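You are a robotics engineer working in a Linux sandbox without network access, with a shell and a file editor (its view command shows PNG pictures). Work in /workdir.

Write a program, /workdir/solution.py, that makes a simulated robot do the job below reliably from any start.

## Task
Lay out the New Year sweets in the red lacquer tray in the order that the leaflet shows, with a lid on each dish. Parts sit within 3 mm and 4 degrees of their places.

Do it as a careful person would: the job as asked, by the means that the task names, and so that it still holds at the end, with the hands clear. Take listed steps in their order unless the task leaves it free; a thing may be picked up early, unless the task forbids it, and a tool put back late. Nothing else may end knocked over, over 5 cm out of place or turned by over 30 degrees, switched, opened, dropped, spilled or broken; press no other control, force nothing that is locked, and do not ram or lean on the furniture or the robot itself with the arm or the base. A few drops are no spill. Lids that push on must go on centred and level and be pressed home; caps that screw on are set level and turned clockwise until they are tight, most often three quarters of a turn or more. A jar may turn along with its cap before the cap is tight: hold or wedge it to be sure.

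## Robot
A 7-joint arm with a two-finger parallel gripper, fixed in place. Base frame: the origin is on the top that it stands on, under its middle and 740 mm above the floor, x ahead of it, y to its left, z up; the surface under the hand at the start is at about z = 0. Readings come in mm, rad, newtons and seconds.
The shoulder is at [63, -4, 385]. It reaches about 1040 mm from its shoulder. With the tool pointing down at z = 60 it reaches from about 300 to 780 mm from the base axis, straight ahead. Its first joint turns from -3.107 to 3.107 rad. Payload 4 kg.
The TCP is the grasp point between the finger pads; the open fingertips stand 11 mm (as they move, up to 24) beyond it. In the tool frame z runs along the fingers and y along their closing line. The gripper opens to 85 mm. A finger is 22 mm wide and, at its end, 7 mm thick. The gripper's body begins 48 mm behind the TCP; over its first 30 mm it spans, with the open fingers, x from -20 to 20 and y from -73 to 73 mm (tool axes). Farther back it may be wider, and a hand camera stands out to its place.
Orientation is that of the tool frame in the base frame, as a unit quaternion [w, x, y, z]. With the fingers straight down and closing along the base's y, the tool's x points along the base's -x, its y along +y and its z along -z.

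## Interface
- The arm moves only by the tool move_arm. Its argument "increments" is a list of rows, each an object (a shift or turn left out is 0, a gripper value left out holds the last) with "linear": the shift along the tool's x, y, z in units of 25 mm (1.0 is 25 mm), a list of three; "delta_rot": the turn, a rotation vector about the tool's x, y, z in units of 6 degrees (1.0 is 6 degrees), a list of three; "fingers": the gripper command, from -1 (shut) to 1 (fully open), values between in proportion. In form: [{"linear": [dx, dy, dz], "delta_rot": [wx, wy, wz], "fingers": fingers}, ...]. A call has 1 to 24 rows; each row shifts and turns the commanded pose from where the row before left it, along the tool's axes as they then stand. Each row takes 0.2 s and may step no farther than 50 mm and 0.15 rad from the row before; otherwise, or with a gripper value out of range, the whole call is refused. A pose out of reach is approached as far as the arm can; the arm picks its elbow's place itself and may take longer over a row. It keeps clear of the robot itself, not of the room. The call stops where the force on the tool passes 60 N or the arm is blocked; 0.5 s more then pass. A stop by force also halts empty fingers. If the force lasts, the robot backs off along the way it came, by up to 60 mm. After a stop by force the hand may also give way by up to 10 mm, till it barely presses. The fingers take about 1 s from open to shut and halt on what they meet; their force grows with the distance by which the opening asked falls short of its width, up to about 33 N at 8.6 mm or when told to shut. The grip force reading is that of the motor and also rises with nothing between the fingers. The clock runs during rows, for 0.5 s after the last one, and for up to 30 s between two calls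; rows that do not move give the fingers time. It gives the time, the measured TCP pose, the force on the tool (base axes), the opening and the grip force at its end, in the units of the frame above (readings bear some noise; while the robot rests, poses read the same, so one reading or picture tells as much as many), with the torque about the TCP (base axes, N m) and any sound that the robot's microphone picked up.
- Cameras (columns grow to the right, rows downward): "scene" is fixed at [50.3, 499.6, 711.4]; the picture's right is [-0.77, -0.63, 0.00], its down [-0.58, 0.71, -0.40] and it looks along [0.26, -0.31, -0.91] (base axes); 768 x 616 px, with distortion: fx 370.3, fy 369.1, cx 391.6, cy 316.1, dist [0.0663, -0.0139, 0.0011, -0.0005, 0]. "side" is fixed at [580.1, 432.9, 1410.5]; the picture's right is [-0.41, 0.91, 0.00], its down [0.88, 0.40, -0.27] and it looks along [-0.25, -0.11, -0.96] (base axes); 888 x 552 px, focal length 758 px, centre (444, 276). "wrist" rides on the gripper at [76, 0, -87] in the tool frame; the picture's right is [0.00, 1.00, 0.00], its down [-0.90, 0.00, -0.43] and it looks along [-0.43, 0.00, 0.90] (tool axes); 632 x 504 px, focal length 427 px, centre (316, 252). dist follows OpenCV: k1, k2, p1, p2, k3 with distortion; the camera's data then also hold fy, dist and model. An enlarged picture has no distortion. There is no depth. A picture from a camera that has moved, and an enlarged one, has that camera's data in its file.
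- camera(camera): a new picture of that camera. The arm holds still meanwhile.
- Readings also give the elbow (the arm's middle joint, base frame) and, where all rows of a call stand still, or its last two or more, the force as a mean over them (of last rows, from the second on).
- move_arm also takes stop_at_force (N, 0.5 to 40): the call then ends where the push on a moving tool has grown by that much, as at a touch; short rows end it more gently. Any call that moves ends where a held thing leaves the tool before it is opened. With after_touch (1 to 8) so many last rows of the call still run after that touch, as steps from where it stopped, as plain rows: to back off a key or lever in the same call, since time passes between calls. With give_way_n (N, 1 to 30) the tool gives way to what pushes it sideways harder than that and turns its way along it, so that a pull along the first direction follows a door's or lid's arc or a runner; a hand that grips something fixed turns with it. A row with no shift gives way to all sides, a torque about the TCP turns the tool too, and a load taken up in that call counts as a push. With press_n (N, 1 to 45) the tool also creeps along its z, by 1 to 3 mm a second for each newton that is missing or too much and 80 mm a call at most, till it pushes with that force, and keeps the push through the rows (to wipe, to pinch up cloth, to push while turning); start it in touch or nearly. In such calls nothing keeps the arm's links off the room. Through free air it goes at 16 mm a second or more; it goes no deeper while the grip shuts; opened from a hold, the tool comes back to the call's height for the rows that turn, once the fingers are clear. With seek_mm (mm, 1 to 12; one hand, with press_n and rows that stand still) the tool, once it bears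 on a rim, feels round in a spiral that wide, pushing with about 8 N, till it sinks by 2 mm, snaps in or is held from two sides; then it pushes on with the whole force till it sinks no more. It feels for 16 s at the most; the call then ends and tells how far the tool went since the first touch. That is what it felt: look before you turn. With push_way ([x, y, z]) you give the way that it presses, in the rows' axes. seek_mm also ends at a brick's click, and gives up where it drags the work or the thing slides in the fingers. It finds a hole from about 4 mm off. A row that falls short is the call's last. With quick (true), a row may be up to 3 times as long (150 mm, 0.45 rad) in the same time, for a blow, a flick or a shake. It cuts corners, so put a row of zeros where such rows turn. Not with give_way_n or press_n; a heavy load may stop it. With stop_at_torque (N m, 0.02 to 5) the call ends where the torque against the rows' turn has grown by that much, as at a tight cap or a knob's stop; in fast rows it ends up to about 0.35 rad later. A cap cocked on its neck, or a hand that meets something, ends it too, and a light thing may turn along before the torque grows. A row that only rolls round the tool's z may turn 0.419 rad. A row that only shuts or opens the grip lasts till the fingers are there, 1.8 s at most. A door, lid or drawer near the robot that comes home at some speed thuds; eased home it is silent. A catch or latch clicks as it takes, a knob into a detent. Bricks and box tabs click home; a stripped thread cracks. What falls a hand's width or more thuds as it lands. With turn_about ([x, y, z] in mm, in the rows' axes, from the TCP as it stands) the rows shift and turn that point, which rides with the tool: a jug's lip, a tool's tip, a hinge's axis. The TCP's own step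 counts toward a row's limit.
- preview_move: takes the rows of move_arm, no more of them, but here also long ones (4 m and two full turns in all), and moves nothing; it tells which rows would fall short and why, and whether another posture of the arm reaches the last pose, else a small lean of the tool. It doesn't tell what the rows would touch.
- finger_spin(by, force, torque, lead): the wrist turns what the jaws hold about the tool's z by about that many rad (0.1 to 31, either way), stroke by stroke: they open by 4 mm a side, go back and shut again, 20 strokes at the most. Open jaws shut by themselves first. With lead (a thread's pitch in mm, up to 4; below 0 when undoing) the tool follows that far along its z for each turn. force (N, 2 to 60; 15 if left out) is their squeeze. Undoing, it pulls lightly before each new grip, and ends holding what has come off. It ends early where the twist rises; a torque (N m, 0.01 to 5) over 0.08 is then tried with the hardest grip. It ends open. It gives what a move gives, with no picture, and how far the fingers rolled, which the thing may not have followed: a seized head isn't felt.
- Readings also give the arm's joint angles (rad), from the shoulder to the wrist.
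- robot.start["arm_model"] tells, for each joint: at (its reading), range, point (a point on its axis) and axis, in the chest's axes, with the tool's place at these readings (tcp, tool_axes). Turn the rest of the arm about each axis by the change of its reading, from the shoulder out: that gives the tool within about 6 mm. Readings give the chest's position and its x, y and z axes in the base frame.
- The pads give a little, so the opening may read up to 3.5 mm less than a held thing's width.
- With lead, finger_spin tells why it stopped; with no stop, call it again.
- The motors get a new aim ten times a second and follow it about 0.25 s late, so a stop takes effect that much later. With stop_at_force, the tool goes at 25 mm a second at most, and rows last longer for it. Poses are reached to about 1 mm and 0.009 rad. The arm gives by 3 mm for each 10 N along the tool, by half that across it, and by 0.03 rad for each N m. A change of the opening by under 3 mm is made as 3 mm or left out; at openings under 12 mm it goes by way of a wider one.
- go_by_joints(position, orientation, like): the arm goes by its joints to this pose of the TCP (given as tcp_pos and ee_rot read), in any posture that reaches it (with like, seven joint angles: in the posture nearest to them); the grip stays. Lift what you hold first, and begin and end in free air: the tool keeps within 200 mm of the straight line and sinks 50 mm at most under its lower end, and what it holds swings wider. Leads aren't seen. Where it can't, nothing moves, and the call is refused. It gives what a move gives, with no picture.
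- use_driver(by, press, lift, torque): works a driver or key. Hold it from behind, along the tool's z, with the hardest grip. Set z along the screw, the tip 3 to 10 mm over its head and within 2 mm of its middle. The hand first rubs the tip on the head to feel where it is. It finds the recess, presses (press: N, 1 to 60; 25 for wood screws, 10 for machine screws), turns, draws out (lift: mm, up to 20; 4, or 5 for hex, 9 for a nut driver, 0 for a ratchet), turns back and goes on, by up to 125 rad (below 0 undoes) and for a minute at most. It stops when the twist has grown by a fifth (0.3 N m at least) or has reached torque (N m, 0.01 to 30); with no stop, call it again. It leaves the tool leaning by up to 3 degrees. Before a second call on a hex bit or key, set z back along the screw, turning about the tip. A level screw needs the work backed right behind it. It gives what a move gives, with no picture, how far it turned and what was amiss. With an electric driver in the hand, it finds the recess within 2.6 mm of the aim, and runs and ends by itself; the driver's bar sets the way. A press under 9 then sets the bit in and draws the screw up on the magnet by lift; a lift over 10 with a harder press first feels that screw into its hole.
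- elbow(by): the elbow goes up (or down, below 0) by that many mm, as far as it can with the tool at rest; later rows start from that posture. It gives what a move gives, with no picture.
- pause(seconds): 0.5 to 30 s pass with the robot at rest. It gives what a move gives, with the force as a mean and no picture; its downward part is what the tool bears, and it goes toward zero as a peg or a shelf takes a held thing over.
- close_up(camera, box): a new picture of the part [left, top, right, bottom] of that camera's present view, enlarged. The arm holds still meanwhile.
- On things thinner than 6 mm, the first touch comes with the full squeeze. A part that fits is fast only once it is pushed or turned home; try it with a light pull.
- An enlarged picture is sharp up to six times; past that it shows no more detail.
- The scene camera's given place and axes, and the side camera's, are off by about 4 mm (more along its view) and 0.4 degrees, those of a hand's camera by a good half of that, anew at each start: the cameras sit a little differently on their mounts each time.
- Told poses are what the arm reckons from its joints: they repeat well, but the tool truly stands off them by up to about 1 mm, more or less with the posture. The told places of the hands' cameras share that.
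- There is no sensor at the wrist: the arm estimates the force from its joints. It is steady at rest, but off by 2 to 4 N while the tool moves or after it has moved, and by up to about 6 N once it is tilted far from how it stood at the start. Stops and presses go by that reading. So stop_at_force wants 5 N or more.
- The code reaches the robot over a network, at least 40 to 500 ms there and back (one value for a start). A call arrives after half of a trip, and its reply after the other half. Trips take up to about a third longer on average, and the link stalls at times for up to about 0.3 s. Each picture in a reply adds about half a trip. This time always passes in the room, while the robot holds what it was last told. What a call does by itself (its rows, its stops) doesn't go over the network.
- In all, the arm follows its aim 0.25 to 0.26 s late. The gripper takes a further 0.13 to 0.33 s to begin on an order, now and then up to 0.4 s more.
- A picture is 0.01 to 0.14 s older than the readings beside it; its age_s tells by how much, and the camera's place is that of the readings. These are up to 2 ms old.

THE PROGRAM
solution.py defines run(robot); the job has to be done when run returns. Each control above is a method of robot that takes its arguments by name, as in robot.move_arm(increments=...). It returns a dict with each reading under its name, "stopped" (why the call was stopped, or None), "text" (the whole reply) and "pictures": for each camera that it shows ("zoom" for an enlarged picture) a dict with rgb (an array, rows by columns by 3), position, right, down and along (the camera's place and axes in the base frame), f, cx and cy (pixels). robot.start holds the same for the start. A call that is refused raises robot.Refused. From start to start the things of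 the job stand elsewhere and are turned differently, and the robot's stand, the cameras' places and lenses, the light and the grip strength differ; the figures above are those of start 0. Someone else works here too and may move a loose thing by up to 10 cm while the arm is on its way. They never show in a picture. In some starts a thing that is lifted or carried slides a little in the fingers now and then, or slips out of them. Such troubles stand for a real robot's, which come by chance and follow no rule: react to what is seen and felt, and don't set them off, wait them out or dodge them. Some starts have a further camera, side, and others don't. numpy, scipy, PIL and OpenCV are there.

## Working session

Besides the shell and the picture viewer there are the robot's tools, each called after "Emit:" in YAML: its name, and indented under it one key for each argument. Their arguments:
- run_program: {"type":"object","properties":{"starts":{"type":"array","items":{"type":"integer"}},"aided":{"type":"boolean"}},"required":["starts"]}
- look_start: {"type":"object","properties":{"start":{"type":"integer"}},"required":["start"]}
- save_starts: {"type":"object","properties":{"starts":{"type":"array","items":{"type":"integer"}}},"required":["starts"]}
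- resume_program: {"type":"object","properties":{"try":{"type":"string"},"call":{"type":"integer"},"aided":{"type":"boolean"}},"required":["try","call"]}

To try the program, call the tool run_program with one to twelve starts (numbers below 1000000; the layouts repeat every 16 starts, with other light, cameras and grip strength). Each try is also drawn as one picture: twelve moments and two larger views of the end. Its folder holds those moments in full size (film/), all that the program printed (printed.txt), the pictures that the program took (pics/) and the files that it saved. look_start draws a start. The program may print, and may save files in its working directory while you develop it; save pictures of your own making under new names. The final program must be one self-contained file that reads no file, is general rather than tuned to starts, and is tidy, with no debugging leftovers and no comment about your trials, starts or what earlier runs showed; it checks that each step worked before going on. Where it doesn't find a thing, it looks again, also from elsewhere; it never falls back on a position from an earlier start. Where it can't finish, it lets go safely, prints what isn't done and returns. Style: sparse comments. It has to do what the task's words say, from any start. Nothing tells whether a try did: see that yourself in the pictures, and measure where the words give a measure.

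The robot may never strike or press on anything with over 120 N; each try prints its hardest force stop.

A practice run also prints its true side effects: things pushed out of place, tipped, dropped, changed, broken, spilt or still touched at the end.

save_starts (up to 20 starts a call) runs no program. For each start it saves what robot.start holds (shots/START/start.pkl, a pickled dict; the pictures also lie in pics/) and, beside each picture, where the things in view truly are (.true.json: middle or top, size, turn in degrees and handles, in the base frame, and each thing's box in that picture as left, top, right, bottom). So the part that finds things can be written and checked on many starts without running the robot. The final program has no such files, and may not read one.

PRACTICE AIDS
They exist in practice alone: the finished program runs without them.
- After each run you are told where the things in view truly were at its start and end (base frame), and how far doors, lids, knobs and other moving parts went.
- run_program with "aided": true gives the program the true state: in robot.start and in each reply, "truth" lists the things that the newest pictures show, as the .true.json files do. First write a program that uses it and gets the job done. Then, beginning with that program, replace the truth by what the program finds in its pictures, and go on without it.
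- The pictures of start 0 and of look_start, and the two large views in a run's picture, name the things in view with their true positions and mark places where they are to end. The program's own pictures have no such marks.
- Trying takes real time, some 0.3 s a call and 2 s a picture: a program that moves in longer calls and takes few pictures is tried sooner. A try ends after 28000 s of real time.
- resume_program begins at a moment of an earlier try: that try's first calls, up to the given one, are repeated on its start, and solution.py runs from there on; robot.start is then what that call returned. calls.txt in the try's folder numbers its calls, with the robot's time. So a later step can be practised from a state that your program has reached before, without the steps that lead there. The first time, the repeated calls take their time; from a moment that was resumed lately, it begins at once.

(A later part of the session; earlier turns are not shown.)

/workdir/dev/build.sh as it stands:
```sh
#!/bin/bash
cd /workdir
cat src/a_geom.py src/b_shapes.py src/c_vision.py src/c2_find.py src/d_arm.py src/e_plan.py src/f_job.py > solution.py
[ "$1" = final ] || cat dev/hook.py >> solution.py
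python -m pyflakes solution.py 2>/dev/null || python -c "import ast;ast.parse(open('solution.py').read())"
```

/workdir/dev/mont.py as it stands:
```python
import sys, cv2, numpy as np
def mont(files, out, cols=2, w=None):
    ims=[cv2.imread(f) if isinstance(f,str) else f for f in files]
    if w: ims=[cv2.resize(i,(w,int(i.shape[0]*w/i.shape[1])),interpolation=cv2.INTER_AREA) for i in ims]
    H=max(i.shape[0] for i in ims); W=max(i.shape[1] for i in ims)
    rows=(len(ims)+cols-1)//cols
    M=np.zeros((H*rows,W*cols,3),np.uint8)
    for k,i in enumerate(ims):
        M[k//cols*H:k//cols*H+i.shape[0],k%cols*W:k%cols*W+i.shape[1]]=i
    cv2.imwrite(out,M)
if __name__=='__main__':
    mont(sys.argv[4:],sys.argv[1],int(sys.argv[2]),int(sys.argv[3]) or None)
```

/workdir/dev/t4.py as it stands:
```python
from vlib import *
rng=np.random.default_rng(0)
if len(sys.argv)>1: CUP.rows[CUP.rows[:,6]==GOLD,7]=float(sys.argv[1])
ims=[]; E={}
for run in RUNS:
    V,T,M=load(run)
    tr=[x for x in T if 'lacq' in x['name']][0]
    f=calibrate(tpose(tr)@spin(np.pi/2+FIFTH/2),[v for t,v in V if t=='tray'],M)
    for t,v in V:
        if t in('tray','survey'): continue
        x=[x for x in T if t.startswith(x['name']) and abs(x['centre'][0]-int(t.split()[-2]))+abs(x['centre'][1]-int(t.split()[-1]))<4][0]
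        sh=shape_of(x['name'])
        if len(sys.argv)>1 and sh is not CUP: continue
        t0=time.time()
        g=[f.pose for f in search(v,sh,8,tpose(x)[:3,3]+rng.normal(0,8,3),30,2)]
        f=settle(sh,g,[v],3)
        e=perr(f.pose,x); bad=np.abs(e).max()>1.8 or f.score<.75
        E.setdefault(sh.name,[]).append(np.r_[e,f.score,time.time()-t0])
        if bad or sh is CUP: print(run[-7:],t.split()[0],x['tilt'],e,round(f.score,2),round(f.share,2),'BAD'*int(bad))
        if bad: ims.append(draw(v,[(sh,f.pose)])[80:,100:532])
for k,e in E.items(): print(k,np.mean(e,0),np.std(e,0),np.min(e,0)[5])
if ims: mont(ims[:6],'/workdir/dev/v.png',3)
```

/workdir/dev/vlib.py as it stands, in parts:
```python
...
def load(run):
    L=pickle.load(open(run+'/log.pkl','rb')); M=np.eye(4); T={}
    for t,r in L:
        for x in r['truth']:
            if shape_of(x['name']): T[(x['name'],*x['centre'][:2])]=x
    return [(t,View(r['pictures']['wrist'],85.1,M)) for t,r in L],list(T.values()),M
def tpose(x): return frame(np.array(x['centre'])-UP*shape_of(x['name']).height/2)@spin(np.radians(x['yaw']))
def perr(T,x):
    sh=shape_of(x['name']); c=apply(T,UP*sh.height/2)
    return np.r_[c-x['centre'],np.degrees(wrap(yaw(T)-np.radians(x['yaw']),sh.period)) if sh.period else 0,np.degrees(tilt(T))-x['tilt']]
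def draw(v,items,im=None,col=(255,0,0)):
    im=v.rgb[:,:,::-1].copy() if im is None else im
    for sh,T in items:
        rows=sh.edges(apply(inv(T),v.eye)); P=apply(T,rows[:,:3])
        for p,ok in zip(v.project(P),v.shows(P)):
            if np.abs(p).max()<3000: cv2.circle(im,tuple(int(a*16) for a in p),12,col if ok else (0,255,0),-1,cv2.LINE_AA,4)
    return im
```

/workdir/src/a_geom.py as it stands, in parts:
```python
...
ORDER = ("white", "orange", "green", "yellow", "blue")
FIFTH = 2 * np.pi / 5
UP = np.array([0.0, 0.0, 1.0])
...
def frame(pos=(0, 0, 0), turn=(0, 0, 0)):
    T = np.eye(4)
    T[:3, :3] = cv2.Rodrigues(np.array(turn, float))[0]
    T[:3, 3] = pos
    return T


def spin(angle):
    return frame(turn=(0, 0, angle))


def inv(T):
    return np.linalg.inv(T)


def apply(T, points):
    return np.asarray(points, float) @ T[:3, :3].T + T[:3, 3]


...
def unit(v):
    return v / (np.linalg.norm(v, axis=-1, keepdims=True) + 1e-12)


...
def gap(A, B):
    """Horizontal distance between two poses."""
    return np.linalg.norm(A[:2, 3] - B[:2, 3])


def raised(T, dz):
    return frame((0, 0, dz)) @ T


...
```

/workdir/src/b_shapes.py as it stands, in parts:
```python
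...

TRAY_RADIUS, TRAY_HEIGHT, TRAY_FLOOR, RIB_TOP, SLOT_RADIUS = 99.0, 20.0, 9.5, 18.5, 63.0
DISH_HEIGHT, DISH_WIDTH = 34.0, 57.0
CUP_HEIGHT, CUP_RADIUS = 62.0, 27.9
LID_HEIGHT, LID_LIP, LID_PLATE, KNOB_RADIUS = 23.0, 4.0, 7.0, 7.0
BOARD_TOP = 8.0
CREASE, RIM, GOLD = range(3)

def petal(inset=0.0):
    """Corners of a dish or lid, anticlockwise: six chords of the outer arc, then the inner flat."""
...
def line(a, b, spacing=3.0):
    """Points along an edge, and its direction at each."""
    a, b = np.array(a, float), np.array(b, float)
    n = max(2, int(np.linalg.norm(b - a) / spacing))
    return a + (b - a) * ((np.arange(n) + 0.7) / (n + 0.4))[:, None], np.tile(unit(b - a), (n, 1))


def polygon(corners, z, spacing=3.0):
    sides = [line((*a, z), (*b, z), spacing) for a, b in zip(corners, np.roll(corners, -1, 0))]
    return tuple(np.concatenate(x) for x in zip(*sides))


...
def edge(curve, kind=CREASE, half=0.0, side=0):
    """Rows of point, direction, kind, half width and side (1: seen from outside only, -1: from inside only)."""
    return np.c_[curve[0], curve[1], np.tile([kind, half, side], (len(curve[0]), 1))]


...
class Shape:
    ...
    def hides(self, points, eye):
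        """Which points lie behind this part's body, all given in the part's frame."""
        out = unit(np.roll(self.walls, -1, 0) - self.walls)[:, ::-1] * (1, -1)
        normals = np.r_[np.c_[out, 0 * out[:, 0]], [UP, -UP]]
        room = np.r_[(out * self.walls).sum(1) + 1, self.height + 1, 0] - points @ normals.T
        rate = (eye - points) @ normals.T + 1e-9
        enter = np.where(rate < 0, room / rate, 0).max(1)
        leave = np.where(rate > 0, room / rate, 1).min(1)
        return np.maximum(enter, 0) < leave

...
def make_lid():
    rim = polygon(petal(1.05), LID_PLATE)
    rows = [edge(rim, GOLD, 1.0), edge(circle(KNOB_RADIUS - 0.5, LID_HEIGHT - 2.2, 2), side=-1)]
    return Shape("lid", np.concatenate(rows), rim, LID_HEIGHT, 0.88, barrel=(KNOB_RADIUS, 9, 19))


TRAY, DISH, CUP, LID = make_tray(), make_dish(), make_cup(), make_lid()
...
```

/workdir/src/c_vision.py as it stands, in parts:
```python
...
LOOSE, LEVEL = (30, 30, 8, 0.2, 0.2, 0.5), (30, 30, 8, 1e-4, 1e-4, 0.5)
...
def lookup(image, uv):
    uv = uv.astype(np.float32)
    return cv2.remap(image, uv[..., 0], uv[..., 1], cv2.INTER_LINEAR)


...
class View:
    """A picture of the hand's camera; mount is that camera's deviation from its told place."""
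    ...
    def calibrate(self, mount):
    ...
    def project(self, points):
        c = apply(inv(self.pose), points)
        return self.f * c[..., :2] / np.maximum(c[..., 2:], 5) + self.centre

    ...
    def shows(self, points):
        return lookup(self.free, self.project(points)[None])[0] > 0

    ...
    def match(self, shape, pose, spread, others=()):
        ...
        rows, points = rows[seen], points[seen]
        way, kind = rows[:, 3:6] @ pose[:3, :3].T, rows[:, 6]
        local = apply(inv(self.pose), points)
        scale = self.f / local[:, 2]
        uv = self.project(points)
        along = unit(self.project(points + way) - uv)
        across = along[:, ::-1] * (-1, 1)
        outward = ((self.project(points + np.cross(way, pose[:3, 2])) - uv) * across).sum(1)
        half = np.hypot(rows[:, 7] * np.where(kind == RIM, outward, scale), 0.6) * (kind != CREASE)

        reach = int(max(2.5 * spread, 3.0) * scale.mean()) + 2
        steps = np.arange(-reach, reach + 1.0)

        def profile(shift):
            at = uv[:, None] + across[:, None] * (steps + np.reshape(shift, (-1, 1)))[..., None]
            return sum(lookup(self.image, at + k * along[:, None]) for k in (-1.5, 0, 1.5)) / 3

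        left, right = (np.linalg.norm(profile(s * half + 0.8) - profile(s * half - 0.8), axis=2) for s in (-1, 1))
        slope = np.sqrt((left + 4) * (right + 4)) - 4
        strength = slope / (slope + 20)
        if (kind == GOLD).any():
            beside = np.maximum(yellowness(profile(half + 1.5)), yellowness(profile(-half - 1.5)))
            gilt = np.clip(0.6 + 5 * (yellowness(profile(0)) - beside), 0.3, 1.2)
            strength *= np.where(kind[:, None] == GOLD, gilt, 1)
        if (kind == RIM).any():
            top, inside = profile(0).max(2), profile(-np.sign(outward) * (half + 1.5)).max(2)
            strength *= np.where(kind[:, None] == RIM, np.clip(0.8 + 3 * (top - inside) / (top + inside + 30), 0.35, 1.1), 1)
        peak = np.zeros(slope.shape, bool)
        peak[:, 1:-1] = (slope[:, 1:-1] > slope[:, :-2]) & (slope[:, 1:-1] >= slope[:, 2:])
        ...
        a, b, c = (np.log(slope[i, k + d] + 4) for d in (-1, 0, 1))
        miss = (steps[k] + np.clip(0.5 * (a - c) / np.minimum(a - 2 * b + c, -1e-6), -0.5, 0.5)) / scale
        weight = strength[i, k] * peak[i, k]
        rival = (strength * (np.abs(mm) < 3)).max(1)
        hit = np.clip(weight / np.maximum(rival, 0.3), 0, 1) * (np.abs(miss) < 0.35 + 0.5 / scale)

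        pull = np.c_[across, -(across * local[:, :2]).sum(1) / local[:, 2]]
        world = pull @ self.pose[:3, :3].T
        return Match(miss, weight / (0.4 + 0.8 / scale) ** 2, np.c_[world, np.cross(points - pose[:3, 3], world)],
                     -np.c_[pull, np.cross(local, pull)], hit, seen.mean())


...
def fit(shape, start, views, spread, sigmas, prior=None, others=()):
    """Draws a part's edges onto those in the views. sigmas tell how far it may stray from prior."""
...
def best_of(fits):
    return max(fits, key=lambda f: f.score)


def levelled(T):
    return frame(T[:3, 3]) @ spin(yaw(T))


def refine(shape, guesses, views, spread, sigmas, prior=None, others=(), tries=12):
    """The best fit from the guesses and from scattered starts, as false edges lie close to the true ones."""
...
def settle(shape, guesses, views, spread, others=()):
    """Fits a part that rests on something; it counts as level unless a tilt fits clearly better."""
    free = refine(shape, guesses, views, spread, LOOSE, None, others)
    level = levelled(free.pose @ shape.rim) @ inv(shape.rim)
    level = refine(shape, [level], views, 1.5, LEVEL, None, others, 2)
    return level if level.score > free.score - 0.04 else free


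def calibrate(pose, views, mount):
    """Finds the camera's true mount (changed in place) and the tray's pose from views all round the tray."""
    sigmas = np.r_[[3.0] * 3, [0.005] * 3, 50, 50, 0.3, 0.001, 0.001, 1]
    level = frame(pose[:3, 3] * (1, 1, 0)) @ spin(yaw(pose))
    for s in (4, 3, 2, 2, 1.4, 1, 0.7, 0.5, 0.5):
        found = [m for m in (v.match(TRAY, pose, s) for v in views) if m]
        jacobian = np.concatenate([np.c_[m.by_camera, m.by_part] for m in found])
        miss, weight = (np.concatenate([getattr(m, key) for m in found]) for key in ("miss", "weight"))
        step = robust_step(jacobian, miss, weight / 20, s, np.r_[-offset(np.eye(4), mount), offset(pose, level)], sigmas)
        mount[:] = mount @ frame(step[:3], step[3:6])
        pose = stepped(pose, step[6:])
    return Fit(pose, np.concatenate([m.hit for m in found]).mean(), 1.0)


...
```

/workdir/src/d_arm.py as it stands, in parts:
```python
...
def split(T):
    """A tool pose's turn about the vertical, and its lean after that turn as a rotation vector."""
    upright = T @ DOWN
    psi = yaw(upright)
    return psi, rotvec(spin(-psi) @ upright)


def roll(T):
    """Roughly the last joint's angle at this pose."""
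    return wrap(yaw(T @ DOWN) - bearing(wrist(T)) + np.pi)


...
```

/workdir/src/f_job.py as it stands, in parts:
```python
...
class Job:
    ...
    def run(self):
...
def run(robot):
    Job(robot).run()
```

View /workdir/runs/008_start16/film.png

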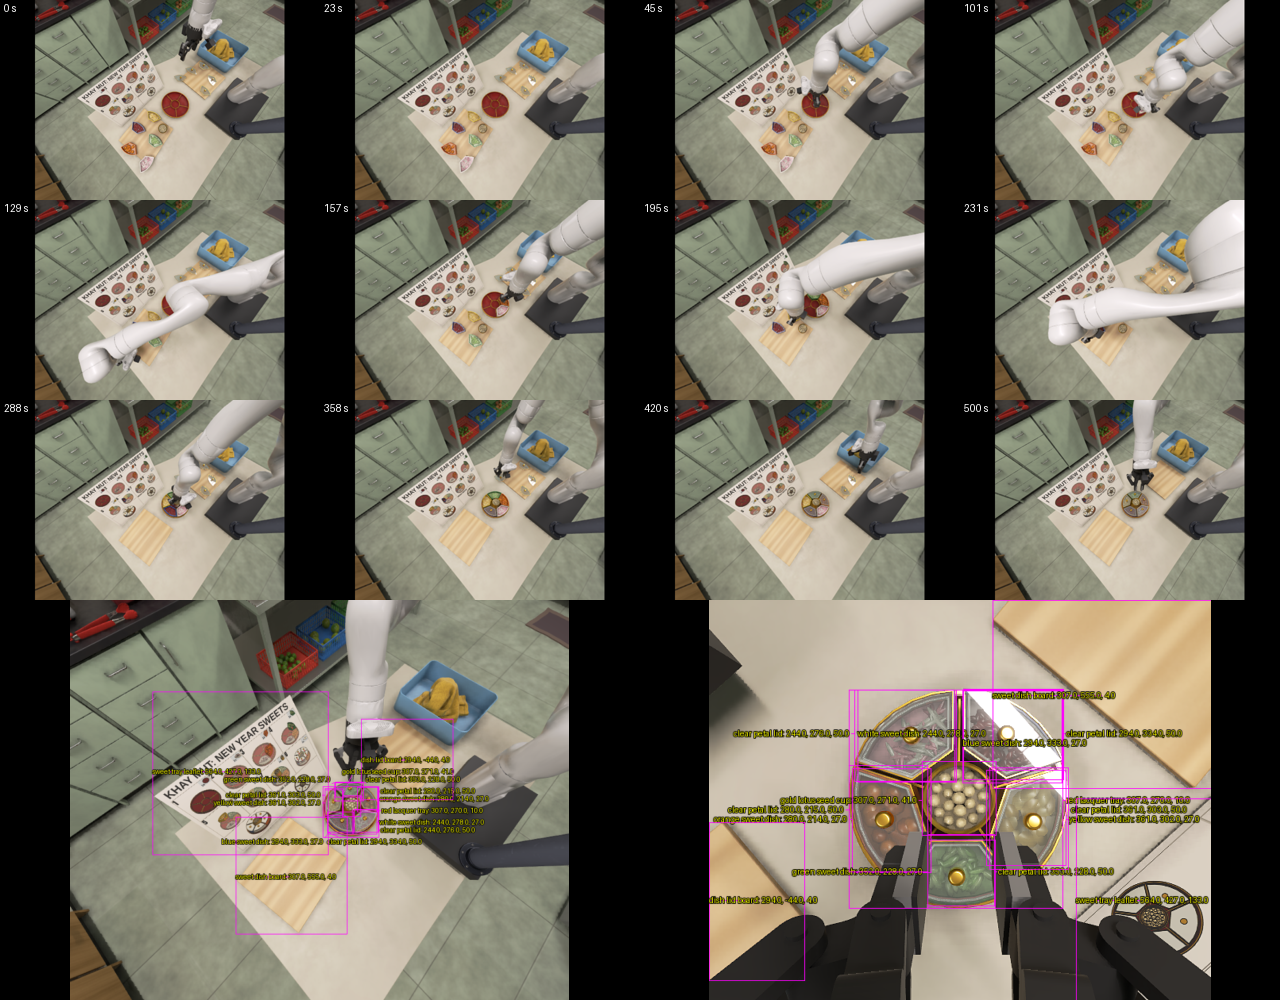

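```bash
cd /workdir
awk '/^PLAN lid/{p=1} p' runs/008_start16/log.txt | grep -E "fit|PLAN|stopped" | sed 's/ q \[.*stopped in/ STOP/' | cut -c1-185; grep -i -E "click|sound|thud" runs/008_start16/calls.txt | head -5; tail -3 runs/008_start16/calls.txt | cut -c1-300
```

```text
PLAN lid [399.05 -36.95  11.    98.66   0.81] -> lid on blue lean 0.0 margins 88 162 roll -1.3 -2.3 crowd [0.] [0.8]
  fit pic52 lid [399.4  -37.89   9.18  98.59   0.  ] score 0.88 share 1.00 d [ 0.4 -0.9 -1.8] [-0.4  0.7 -0.1] err [-1.6   1.11  0.68 -0.41  0.  ]
  fit pic53 lid [399.48 -37.89   8.38  98.52   0.  ] score 0.91 share 1.00 d [ 0.1  0.  -0.8] [ 0.   0.  -0.1] err [-1.52  1.11 -0.12 -0.48  0.  ]
  fit pic54 lid [398.52 -38.32  38.8   98.51   0.31] score 1.00 share 0.67 d [-0.1 -1.2 -0.5] [ 0.4 -0.3  0.2] err [-1.47  0.61  0.3  -0.49  0.31]
  fit pic55 lid [292.97 334.38  88.34 101.71   0.54] score 0.98 share 0.66 d [ 0. -0.  0.] [ 0.2 -0.4 -0.1] err [-0.92  0.43  0.83 -0.29 -0.46]
  fit pic55 dish [292.93 333.45  10.61 102.25   1.22] score 0.87 share 0.76 d [-0.1  0.  -0.3] [0.  0.  0.4] err [-0.72  0.56  0.61  0.25  1.22]
  fit pic56 lid [293.1  334.24  64.24 102.27   1.55] score 0.96 share 0.67 d [ 0.  -0.1  0.1] [-0.3  0.2  0.1] err [-0.61  0.35  0.73 -0.73 -0.45]
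  fit pic56 dish [292.42 333.08  11.09 102.41   1.22] score 0.88 share 0.62 d [-0.5 -0.4  0.5] [ 0.  -0.   0.2] err [-1.23  0.19  1.08  0.41  1.22]
    mv n7 t338 [294.6 335.1  74.6] miss [0.6 0.1 3.4] [ 0.1 -0.3  0.2] F [-2. -0.  1.] w 13.7 STOP row 7: the force on the tool changed by as much as was asked; the commanded pos
  fit pic57 lid [293.29 334.07  39.41 102.45   0.37] score 0.87 share 0.67 d [-0.6  0.6 -0.1] [-0.1 -0.9 -0.2] err [-0.72  0.14  0.91 -0.55  0.37]
PLAN lid [418.46  79.58   9.28 -50.87   2.45] -> lid on green lean 0.0 margins 110 111 roll 2.3 2.0 crowd [0.] [1.1]
  fit pic58 lid [419.81  78.36   8.58 -50.16   0.  ] score 0.99 share 1.00 d [ 1.4 -1.2 -0.7] [-2.3  1.   0.7] err [-0.19  0.36  0.08 -0.16  0.  ]
  fit pic59 lid [419.86  78.29   8.25 -50.16   0.  ] score 0.96 share 1.00 d [ 0.  -0.1 -0.3] [-0.  0.  0.] err [-0.14  0.29 -0.25 -0.16  0.  ]
  fit pic60 lid [420.63  78.23  37.79 -50.3    0.61] score 1.00 share 0.65 d [ 1.1 -0.4  0. ] [-0.8  0.3 -0.3] err [-0.34  0.36  0.29 -0.3   0.61]
  fit pic61 lid [351.76 230.55  90.03 -41.56   2.05] score 0.97 share 0.65 d [0. 0. 0.] [ 0.2 -0.3  0.2] err [ 0.45  0.28 -0.48  0.44  0.05]
  fit pic61 dish [352.91 229.87  10.72 -41.25   1.62] score 0.90 share 0.68 d [-0.5 -0.5 -0.2] [-0.   0.   0.7] err [-0.48  0.58  0.72  0.75  1.62]
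  fit pic62 lid [350.62 230.33  65.65 -41.89   1.37] score 0.95 share 0.65 d [-0.4  0.1  0.5] [ 0.1  0.4 -0.3] err [-0.55  0.11  0.14  0.11 -0.63]
  fit pic62 dish [353.46 228.66   9.63 -42.12   1.62] score 0.74 share 0.54 d [ 0.6 -1.2 -1.1] [ 0.   0.  -0.9] err [ 0.07 -0.62 -0.38 -0.12  1.62]
    mv n6 t377 [351.6 227.2  72.7] miss [ 0.6 -0.3  3.8] [-0.2  0.2  0. ] F [-2.  1.  1.] w 14.0 STOP row 6: the force on the tool changed by as much as was asked; the commanded pos
  fit pic63 lid [352.39 228.54  39.15 -41.72   0.47] score 0.88 share 1.00 d [-0.8  0.7  0.7] [-0.5  0.7  0.4] err [-0.69  0.49  0.65  0.28  0.47]
PLAN lid [ 356.58 -132.79    9.16  -92.41    3.05] -> lid on orange lean 0.1 margins 71 19 roll 1.7 0.1 crowd [0.] [0.9]
  fit pic64 lid [ 357.46 -133.68    9.49  -92.12    0.  ] score 0.96 share 1.00 d [ 0.9 -0.9  0.3] [3.  0.3 0.3] err [-0.54  0.32  0.99 -0.12  0.  ]
  fit pic65 lid [ 357.59 -133.77    9.19  -92.02    0.  ] score 0.93 share 1.00 d [ 0.1 -0.1 -0.3] [-0.   0.   0.1] err [-0.41  0.23  0.69 -0.02  0.  ]
  fit pic66 lid [ 356.29 -134.24   38.32  -91.67    5.2 ] score 0.96 share 0.65 d [ 0.1 -0.6 -0.7] [-4.8  2.3  0.1] err [-0.21  0.67  0.77  0.33  5.2 ]
  fit pic67 lid [ 287.4   220.88   86.56 -114.37    5.72] score 0.99 share 0.67 d [ 0.7  0.6 -0.8] [ 2.9 -3.8 -0.4] err [-0.65  0.43  0.   -0.37 -0.28]
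  fit pic67 dish [ 280.14  214.56   10.36 -113.81    1.36] score 0.83 share 0.67 d [-1.3  2.   0.9] [-0.   0.  -0.1] err [-0.24  0.72  0.36  0.19  1.36]
  fit pic68 lid [ 279.21  215.07   65.27 -113.67    1.44] score 0.91 share 0.67 d [0.1 0.2 0.5] [ 0.6 -0.3  0.2] err [-0.08  0.08  0.77  0.33  0.44]
  fit pic68 dish [ 280.56  214.25   10.67 -113.99    1.36] score 0.90 share 0.72 d [ 0.4 -0.3  0.3] [ 0.   0.  -0.2] err [0.19 0.4  0.66 0.01 1.36]
    mv n7 t413 [277.3 212.5  75.1] miss [ 0.2 -0.3  2.8] [ 0.3  0.3 -0.2] F [-0. -1.  0.] w 13.7 STOP row 7: the force on the tool changed by as much as was asked; the commanded pos
  fit pic69 lid [ 280.18  215.01   45.27 -114.51    3.23] score 0.87 share 1.00 d [0.3 0.6 6.8] [-2.8 -0.2 -0.4] err [-0.05  0.61  6.75 -0.51  3.23]
PLAN lid [230.49 -72.88  11.42  55.35   0.72] -> lid on white lean -0.3 margins 24 121 roll 0.4 1.0 crowd [0.] [1.8]
  fit pic70 lid [230.34 -74.74   8.41  55.29   0.  ] score 1.00 share 1.00 d [-0.2 -1.9 -3. ] [-0.6  0.5 -0.1] err [-0.66  0.26 -0.09  0.29  0.  ]
  fit pic71 lid [230.32 -74.74   8.58  55.32   0.  ] score 0.97 share 1.00 d [-0.   0.   0.2] [-0. -0.  0.] err [-0.68  0.26  0.08  0.32  0.  ]
  fit pic72 lid [230.26 -74.13  39.27  55.8    0.47] score 0.99 share 0.70 d [ 0.3 -0.1  0.1] [-0.3 -0.5  0.8] err [-0.84 -0.1   0.77 -0.2   0.47]
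  fit pic73 lid [243.22 278.94  88.99 173.37   1.23] score 0.91 share 0.70 d [-0.1  0.1  0. ] [ 0.2  0.3 -0.1] err [-0.66 -0.27  0.48  0.37  1.23]
  fit pic73 dish [243.3  279.63  11.21 173.3    0.99] score 0.92 share 1.00 d [-0.3  0.5  0.6] [-0.  -0.  -0.2] err [-0.62  0.35  1.21  0.3   0.99]
  fit pic74 lid [241.95 283.09  67.46 173.06   1.79] score 0.88 share 0.70 d [-0.9  3.3  2.7] [ 0.6 -0.1 -0.3] err [-0.94  3.75  2.95  0.06  1.79]
  fit pic74 dish [243.23 280.06  11.28 173.55   0.99] score 0.83 share 0.89 d [-0.1  0.4  0.1] [-0.  -0.   0.2] err [-0.69  0.78  1.28  0.55  0.99]
    mv n7 t449 [239.6 282.1  75.1] miss [-0.4  0.3  5.2] [-0.1 -0.1  0.1] F [-0.  0.  1.] w 13.2 STOP row 7: the force on the tool changed by as much as was asked; the commanded pos
  fit pic75 lid [244.02 279.65  43.21 172.14   3.13] score 0.76 share 1.00 d [ 1.  -0.2  1.7] [-2.  -3.  -1.5] err [-0.56  3.89  4.69 -1.86  3.13]
PLAN lid [ 216.24   42.23   11.58 -102.14    1.04] -> lid on yellow lean -0.5 margins 35 179 roll -0.5 0.6 crowd [0.] [2.1]
  fit pic76 lid [ 215.88   41.35    8.36 -102.29    0.  ] score 0.99 share 1.00 d [-0.4 -0.9 -3.2] [ 0.9  0.6 -0.2] err [-1.12  0.35 -0.14 -0.29  0.  ]
  fit pic77 lid [ 215.9    41.16    8.5  -102.29    0.  ] score 0.98 share 1.00 d [ 0.  -0.2  0.1] [ 0. -0.  0.] err [-1.1   0.16  0.   -0.29  0.  ]
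  fit pic78 lid [ 216.62   40.84   39.15 -102.13    0.  ] score 0.89 share 0.69 d [ 0.3 -1.1  0.3] [-0.2  0.1  0.1] err [-1.36 -0.16  0.65 -0.13  0.  ]
  fit pic79 lid [359.93 302.8   88.45  29.23   1.92] score 0.91 share 0.68 d [-0.1 -0.2  0.5] [-0.4  1.5 -0.6] err [ 0.31 -0.28  0.94 -0.77  0.92]
  fit pic79 dish [361.69 303.18  11.31  29.33   0.87] score 0.91 share 0.99 d [ 1.5 -0.4  0.6] [-0.   0.  -0.6] err [-0.22  0.94  1.31 -0.67  0.87]
  fit pic80 lid [360.26 302.1   65.06  30.5    2.28] score 0.85 share 0.69 d [-0.3 -1.2 -0.6] [-1.3  1.8  1.3] err [-0.28 -0.85  0.55  0.5   0.28]
  fit pic80 dish [361.48 303.02  11.42  29.43   0.87] score 0.85 share 1.00 d [-0.2 -0.2  0.1] [-0.  -0.   0.1] err [-0.44  0.78  1.42 -0.57  0.87]
    mv n7 t490 [360.2 312.3  78.2] miss [ 0.2 -0.8  5.4] [-0.  -0.1 -0.1] F [-2.  0.  0.] w 13.2 STOP row 6: the force on the tool changed by as much as was asked; the commanded pos
  fit pic81 lid [360.38 305.69  45.81  27.86   2.01] score 0.76 share 1.00 d [-1.5  3.9  3.9] [ 0.3  1.5 -1.4] err [-0.29  2.47  7.3  -1.14  2.01]
298 497.3 s move_arm
299 499.4 s elbow
300 499.5 s camera
```

```bash
cd /workdir/dev && cat > rl.py <<'E'
from vlib import *
SH={s.name:s for s in (TRAY,DISH,CUP,LID)}
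def pics(run):
    run=glob.glob('/workdir/runs/'+run+'*')[0]
    return pickle.load(open(run+'/pics.pkl','rb'))
def view(p):
    T=p['told']
    return View(dict(rgb=cv2.imdecode(p['jpg'],1),f=p['f'],cx=p['centre'][0]+.5,cy=p['centre'][1]+.5,right=T[:3,0],down=T[:3,1],along=T[:3,2],position=T[:3,3]),p['width'],p['mount'])
def show(p,raw=False):
    v=view(p); im=v.rgb[:,:,::-1].copy()
    if not raw:
        for (n,T,g,s),col in zip(p['fits'],[(255,0,0),(0,0,255),(255,0,255),(255,255,0)]*3): im=draw(v,[(SH[n],T)],im,col)
    return im
if __name__=='__main__':
    P=pics(sys.argv[1]); ids=sys.argv[3:]
    ims=[]
    for i in ids:
        im=show(P[int(i.rstrip('r'))],i.endswith('r')); cv2.putText(im,i,(5,20),0,.7,(0,0,255),2); ims.append(im)
    cols=min(3,len(ids)); mont(ims,'/workdir/dev/v.png',cols,int(sys.argv[2]) or None)
E
python rl.py 008_start16 540 66 67 68 69 72 73 74 75 81
```

```text
(no output)
```

View /workdir/dev/v.png

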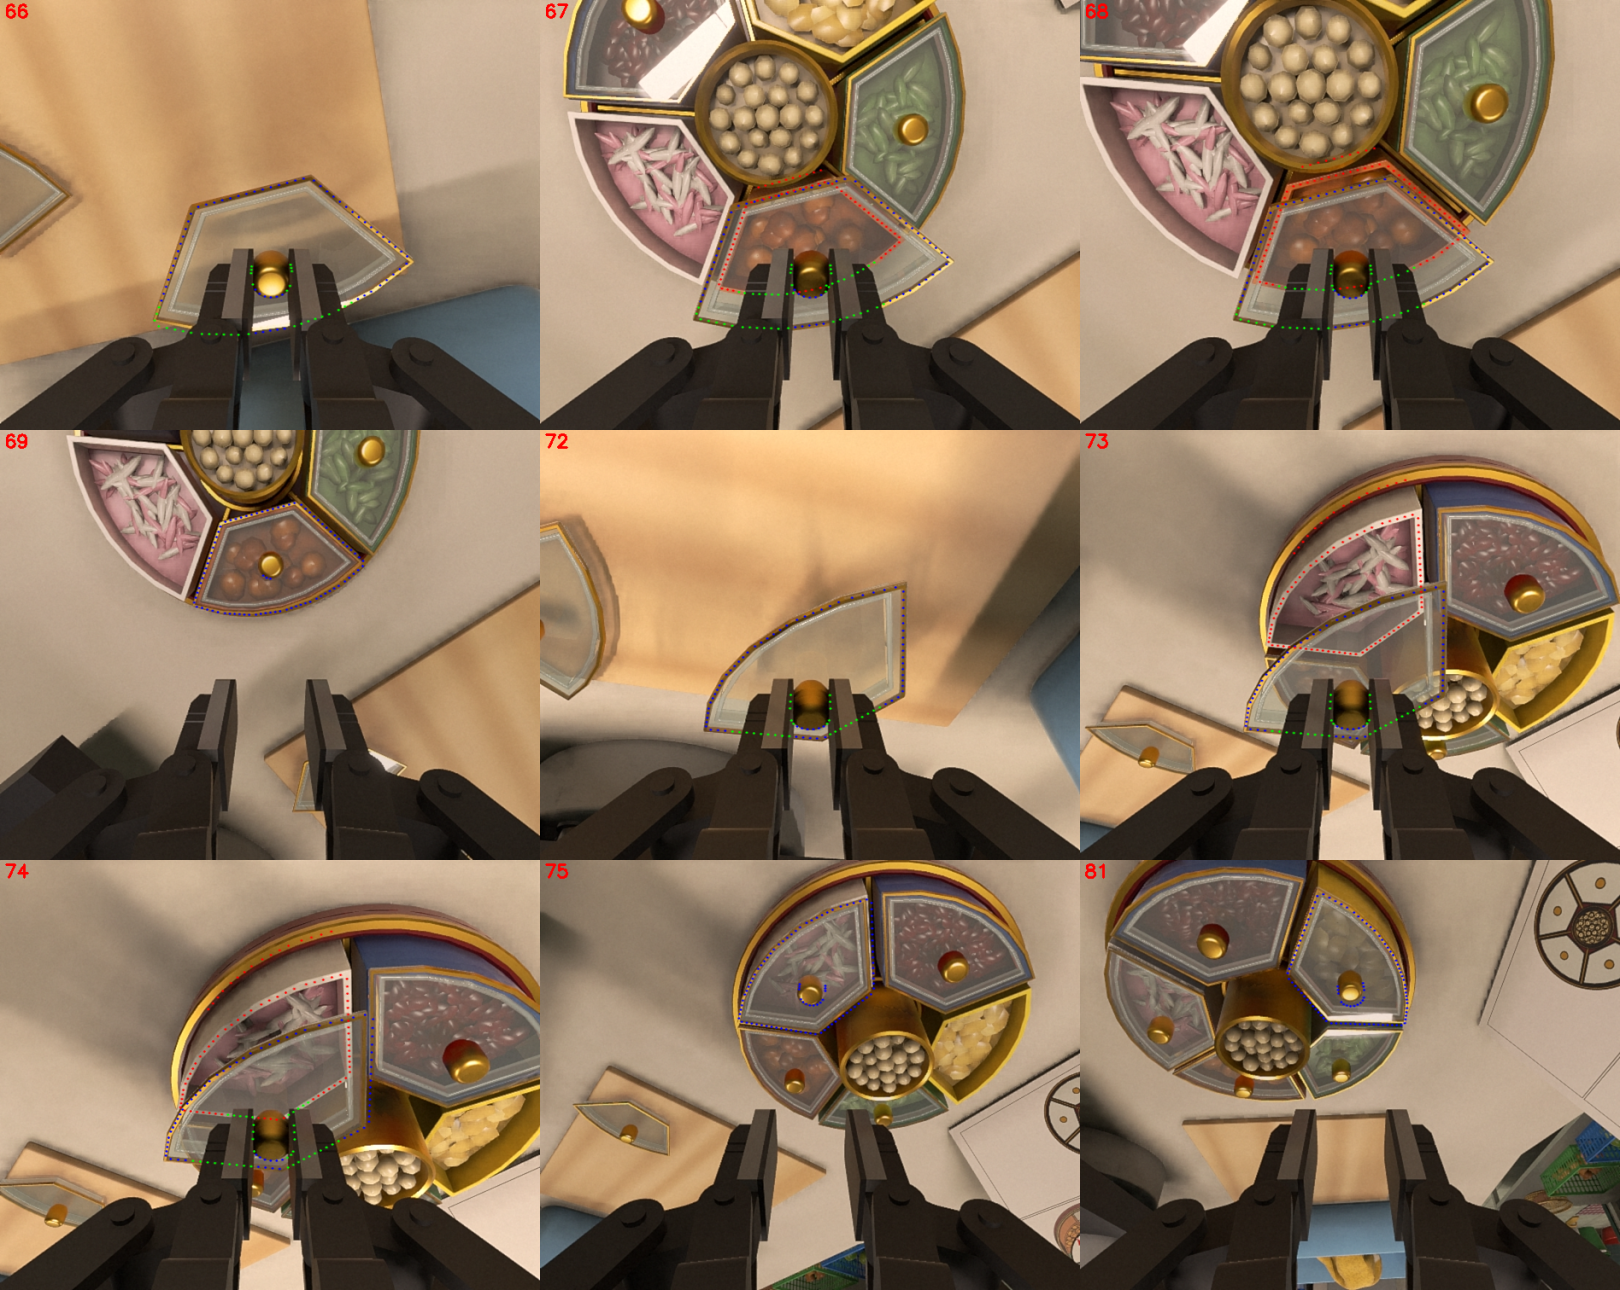

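```bash
cd /workdir/dev && cat > u1.py <<'E'
from rl import *
P=pics('008_start16'); ims=[]
for i,box in ((60,(170,130,470,370)),(72,(170,150,470,390)),(78,(170,150,470,390)),(63,(200,40,400,200)),(74,(170,150,470,390)),(69,(200,60,425,240))):
    im=show(P[i],True)[box[1]:box[3],box[0]:box[2]]; ims.append(cv2.resize(im,(560,448),interpolation=cv2.INTER_CUBIC))
mont(ims,'v.png',3)
E
python u1.py
```

```text
(no output)
```

View /workdir/dev/v.png

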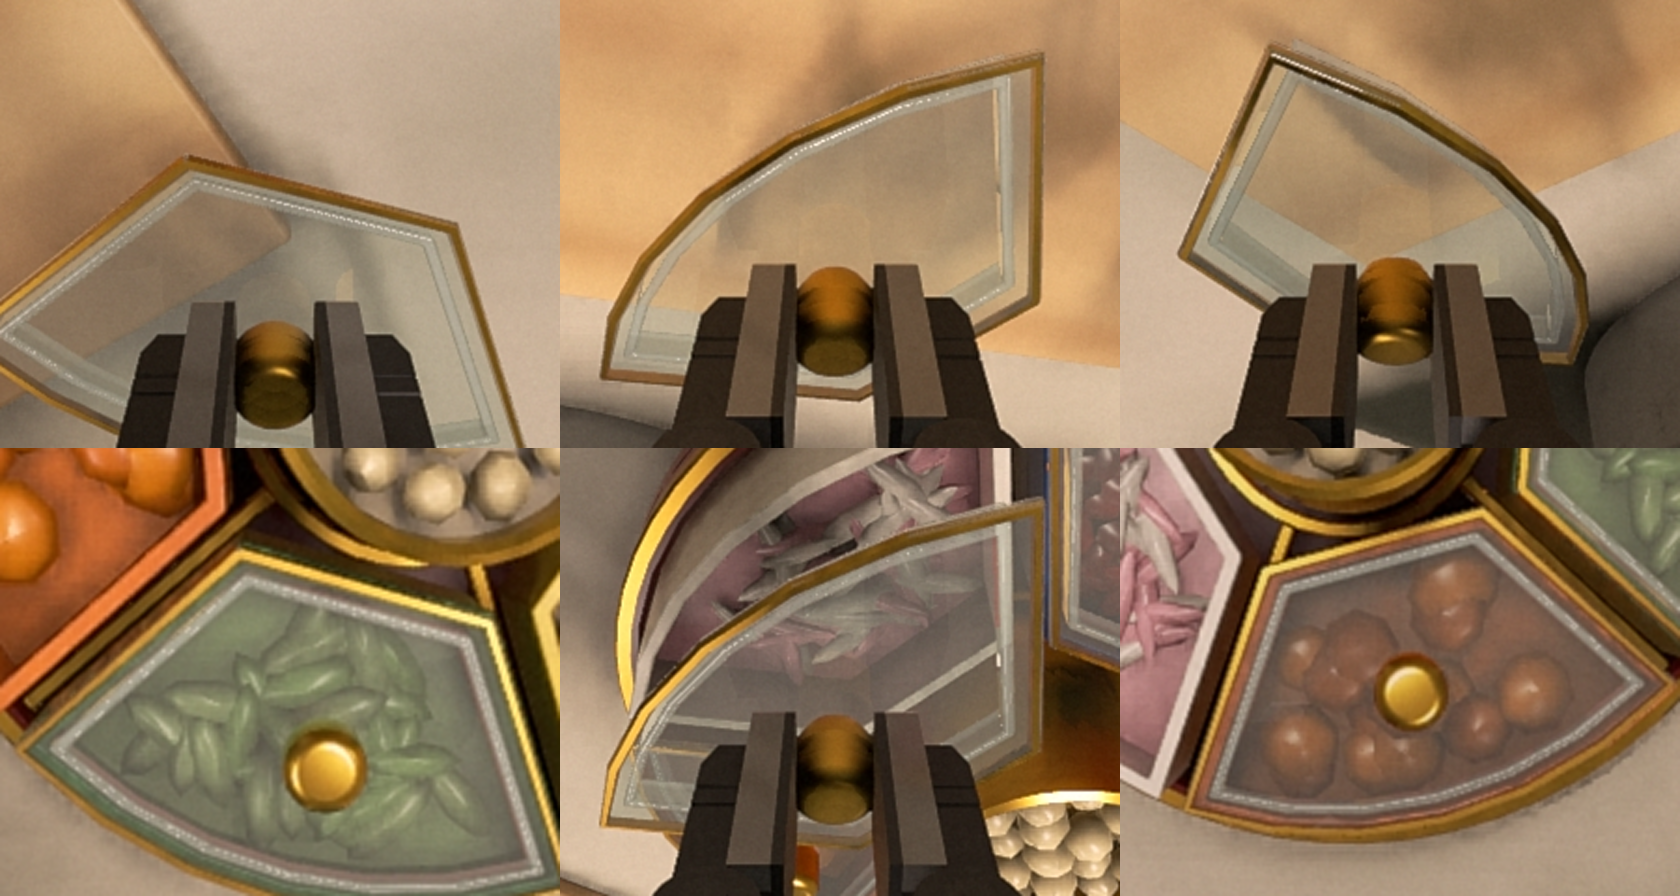

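```bash
cd /workdir/dev && cat > u2.py <<'E'
from rl import *
items=[]
for run in RUNS:
    V,T,M=load(run)
    tr=[x for x in T if 'lacq' in x['name']][0]
    calibrate(tpose(tr)@spin(np.pi/2+FIFTH/2),[v for t,v in V if t=='tray'],M)
    for t,v in V:
        if not t.startswith('clear'): continue
        x=[x for x in T if t.startswith(x['name']) and abs(x['centre'][0]-int(t.split()[-2]))+abs(x['centre'][1]-int(t.split()[-1]))<4][0]
        f=settle(LID,[tpose(x)],[v],2)
        if f.score>.93: items.append((v,f.pose))
P=pics('008_start16')
for i in (53,54,59,60,65,71,72,77): items.append((view(P[i]),P[i]['fits'][-1][1]))
ins=np.arange(-3,13,.1); bins=np.arange(-1.0,1.01,.1); A=np.zeros((len(bins),len(ins),3)); N=np.zeros(len(bins))
pts,way=polygon(petal(5),5.0); out=np.cross(way,UP)
for v,T in items:
    eye=apply(inv(T),v.eye); t=((eye-pts)*out).sum(1)/(eye[2]-5)
    Q=pts[:,None]+out[:,None]*(5-ins)[None,:,None]
    ok=v.shows(apply(T,pts))&v.shows(apply(T,pts+6*out))
    C=lookup(v.rgb.astype(np.float32),v.project(apply(T,Q)))
    C=C/(C[:,-15:].mean(1,keepdims=True)+5)
    for k in np.flatnonzero(ok):
        b=np.argmin(abs(bins-t[k])); A[b]+=np.clip(C[k],0,2); N[b]+=1
A/=np.maximum(N,1)[:,None,None]
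im=cv2.resize(np.clip((A[:,:,::-1]-.5)*255,0,255).astype(np.uint8),None,fx=6,fy=24,interpolation=cv2.INTER_NEAREST)
for k in range(-2,13): cv2.putText(im,str(k),(int((k+3)*60)-4,14),0,.5,(0,255,0),1); cv2.line(im,(int((k+3)*60)+3,18),(int((k+3)*60)+3,28),(0,255,0))
for k,b in enumerate(bins): cv2.putText(im,'%.1f'%b,(0,k*24+16),0,.45,(0,255,255),1)
cv2.imwrite('v.png',im); print(N)
pickle.dump([(v.__dict__,T) for v,T in items],open('lids.pkl','wb'))
E
python u2.py
```

```text
[ 29.   0.  38.  64.  70. 270.  95. 187. 306. 340. 359. 379. 225.  67.  50.  29.  19.   9.   4.   0.   0.]
```

View /workdir/dev/v.png

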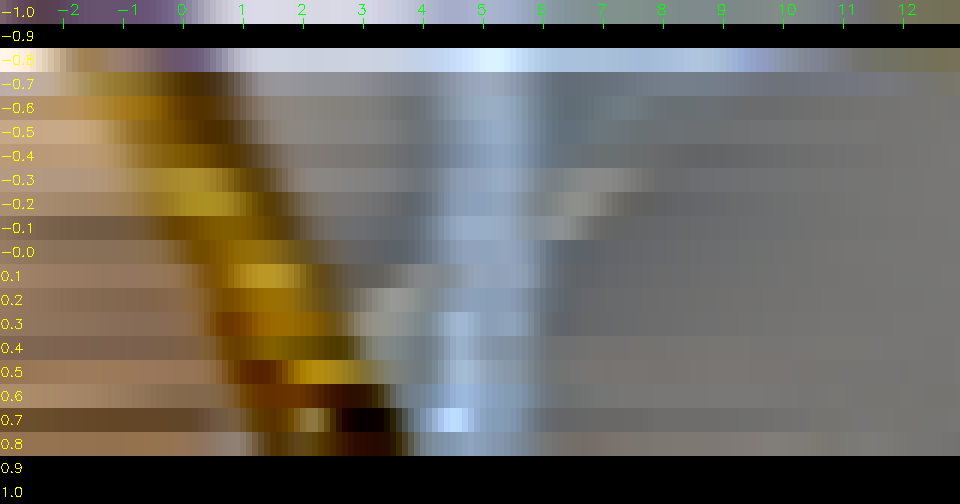

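```bash
cd /workdir && python - <<'E'
s=open('src/b_shapes.py').read()
s=s.replace("CREASE, RIM, GOLD = range(3)","CREASE, RIM, GOLD, PALE = range(4)")
s=s.replace("99.0, 20.0, 9.5, 18.5, 63.0","99.0, 20.0, 10.0, 18.5, 63.0").replace("23.0, 4.0, 7.0, 7.0","23.0, 5.0, 7.2, 7.0")
s=s.replace('''    rows = [edge(rim, GOLD, 1.0), edge(circle''','''    rows = [edge(rim, GOLD, 1.0), edge(polygon(petal(5.0), LID_LIP, 4), PALE, 0.8),
            edge(circle''')
s=s.replace('''        """Which points lie behind this part's body, all given in the part's frame."""
        out = unit(np.roll(self.walls, -1, 0) - self.walls)[:, ::-1] * (1, -1)
''','''        """Which points lie behind this part's body, or behind a lid's frame; all are given in the part's frame."""
        out = unit(np.roll(self.walls, -1, 0) - self.walls)[:, ::-1] * (1, -1)
        if self.name == "lid":
            through = points + (eye - points) * (LID_PLATE - points[:, 2:]) / (eye[2] - points[:, 2:])
            inset = ((out * self.walls).sum(1) - through[:, :2] @ out.T).min(1)
            return (inset > -2.5) & (inset < 8) & (points[:, 2] < LID_LIP + 1)
''')
s=s.replace("barrel=(KNOB_RADIUS, 9, 19))","barrel=(KNOB_RADIUS, 9, 19), walls=petal())")
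open('src/b_shapes.py','w').write(s)
s=open('src/c_vision.py').read()
s=s.replace("np.where(kind == RIM, outward, scale)","np.where((kind == RIM) | (kind == PALE), outward, scale)")
s=s.replace('''        strength = slope / (slope + 20)
''','''        if (kind == PALE).any():
            ridge = 2 * profile(0)[..., 2] - profile(half + 1.2)[..., 2] - profile(-half - 1.2)[..., 2]
            slope = np.where(kind[:, None] == PALE, np.maximum(ridge, 0), slope)
        strength = slope / (slope + 20)
''')
s=s.replace("weight / (0.4 + 0.8 / scale) ** 2","weight / (1.1 + 2.2 / scale) ** 2").replace("weight / 20, s","weight / 2.6, s")
s=s.replace('''def calibrate(pose''','''def track(shape, guess, view, sigmas, others=(), loose=LOOSE):
    """Fits a part close to the guess, unless it fits clearly better elsewhere."""
    near = best_of(fit(shape, guess, [view], spread, sigmas, guess, others) for spread in (0.7, 1.2, 2.0))
    if near.score > shape.good:
        return near
    far = refine(shape, [guess], [view], 3, loose, guess, others, 6)
    return far if far.score > near.score + 0.12 else near


def calibrate(pose''')
open('src/c_vision.py','w').write(s)
E
cd dev; python t4.py | grep -v gold; cat > u3.py <<'E'
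from rl import *
P=pics('008_start16')
def te(p,sh,T):
    key={'tray': 'lacquer', 'dish': 'sweet dish', 'cup': 'cup', 'lid': 'petal lid'}[sh.name]
    x=min([x for x in p['truth'] if key in x['name'] and 'board' not in x['name']],key=lambda x:np.linalg.norm(apply(T,UP*sh.height/2)-x['centre']))
    return perr(T,x)
for i in (54,60,66,72,78):
    p=P[i]; v=view(p); g=p['fits'][0][2]
    f=track(LID,g,v,(2,2,2,.02,.02,.04)); G=inv(v.tool)@f.pose
    print(i,round(f.score,2),te(p,LID,f.pose))
    for j in (i+1,i+2):
        p=P[j]; v=view(p); f=track(LID,v.tool@G,v,(.3,.3,.3,.005,.005,.006)); G=inv(v.tool)@f.pose
        g=levelled(p['fits'][1][2]); g[2,3]=10.3
        oth=[(DISH if k in ORDER else CUP if k=='cup' else LID,T) for k,T in p['seated'].items() if gap(T,g)>10]+[(LID,f.pose)]
        d=track(DISH,g,v,(1.5,1.5,.7,1e-4,1e-4,.015),oth,LEVEL)
        print('   ',round(f.score,2),te(p,LID,f.pose),'dish',round(d.score,2),round(d.share,2),te(p,DISH,d.pose))
    p=P[i+3]; v=view(p); g=raised(d.pose,29)
    f=track(LID,g,v,(1.5,1.5,.7,.003,.003,.03),[(CUP,p['seated']['cup'])]); print('    placed',round(f.score,2),te(p,LID,f.pose))
E
python u3.py
```

```text
start17 clear 10 [ 0.5  -0.55 -1.85  0.06  0.32] 0.95 1.0 BAD
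start24 white 10 [ 0.48  2.05  1.66  0.03 -3.14] 1.0 1.0 BAD
start24 clear 0 [ 0.45  0.96 -2.1   0.1   0.  ] 0.81 1.0 BAD
start31 white 0 [-1.98  1.05  0.03 -0.28  0.  ] 0.9 1.0 BAD
dish [-0.16  0.06 -0.23  0.02 -0.22  0.99  0.27] [0.76 0.65 0.47 0.3  0.65 0.02 0.06] 0.8951085209846497
cup [-0.03  0.34 -0.06  0.   -0.08  0.83  0.3 ] [0.61 0.45 0.42 0.   0.12 0.02 0.08] 0.7964915633201599
lid [-0.08  0.03 -1.01 -0.   -0.    0.96  0.53] [0.6  0.67 0.44 0.25 0.07 0.04 0.47] 0.8101441264152527
54 0.96 [-1.41  0.64  0.17 -0.35  0.26]
    0.93 [-0.81  0.5   0.69 -0.03  0.29] dish 0.85 0.41 [-1.07  0.53  0.34 -0.11  0.  ]
    0.94 [-0.56  0.47  0.48 -0.53 -0.06] dish 0.88 0.25 [-1.14  0.61  0.33  0.21  0.  ]
    placed 0.75 [-0.73  0.07  0.82 -0.77  0.  ]
60 0.95 [-0.65  0.31  0.45 -0.02  0.  ]
    0.94 [ 0.22  0.23 -0.33  0.49  0.25] dish 0.88 0.43 [-0.24  0.61  0.3   0.03  0.  ]
    0.91 [-0.48 -0.01 -0.2   0.48 -0.24] dish 0.91 0.33 [-0.82  0.28  0.48 -0.39  0.  ]
    placed 0.95 [-0.79  0.65  0.95 -0.02  0.  ]
66 0.89 [-0.22  0.7   0.73  0.19  0.15]
    0.96 [-0.53  0.5   0.77  0.06  0.06] dish 0.55 0.22 [-2.28  1.32 -0.04 -2.18  0.  ]
    0.88 [0.02 0.13 1.02 0.57 0.25] dish 0.92 0.31 [0.07 0.31 0.32 0.13 0.  ]
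    placed 0.64 [-0.44  0.43  0.81  0.    0.  ]
72 0.86 [-0.96 -0.21  0.28 -0.53  0.  ]
    0.86 [-0.46 -0.42 -0.02  0.08  0.52] dish 0.94 0.86 [-0.19 -0.09  0.38  0.21  0.  ]
    0.83 [ 0.15  0.47 -0.2   0.09  0.52] dish 0.79 0.68 [-0.21  0.21  0.41  0.17  0.  ]
    placed 0.89 [ 0.04  0.66 -0.36 -0.2   0.33]
78 0.69 [-1.69  0.14  0.01  0.13  0.13]
    0.73 [ 0.09 -0.55 -0.19  0.05 -0.08] dish 0.94 0.78 [-0.16  0.13  0.52 -0.47  0.  ]
    0.75 [-0.55 -0.21  0.03  0.06 -0.37] dish 0.9 0.75 [-0.42  0.17  0.54 -0.63  0.  ]
    placed 0.71 [-0.11  0.02  0.92  0.21  0.  ]
```

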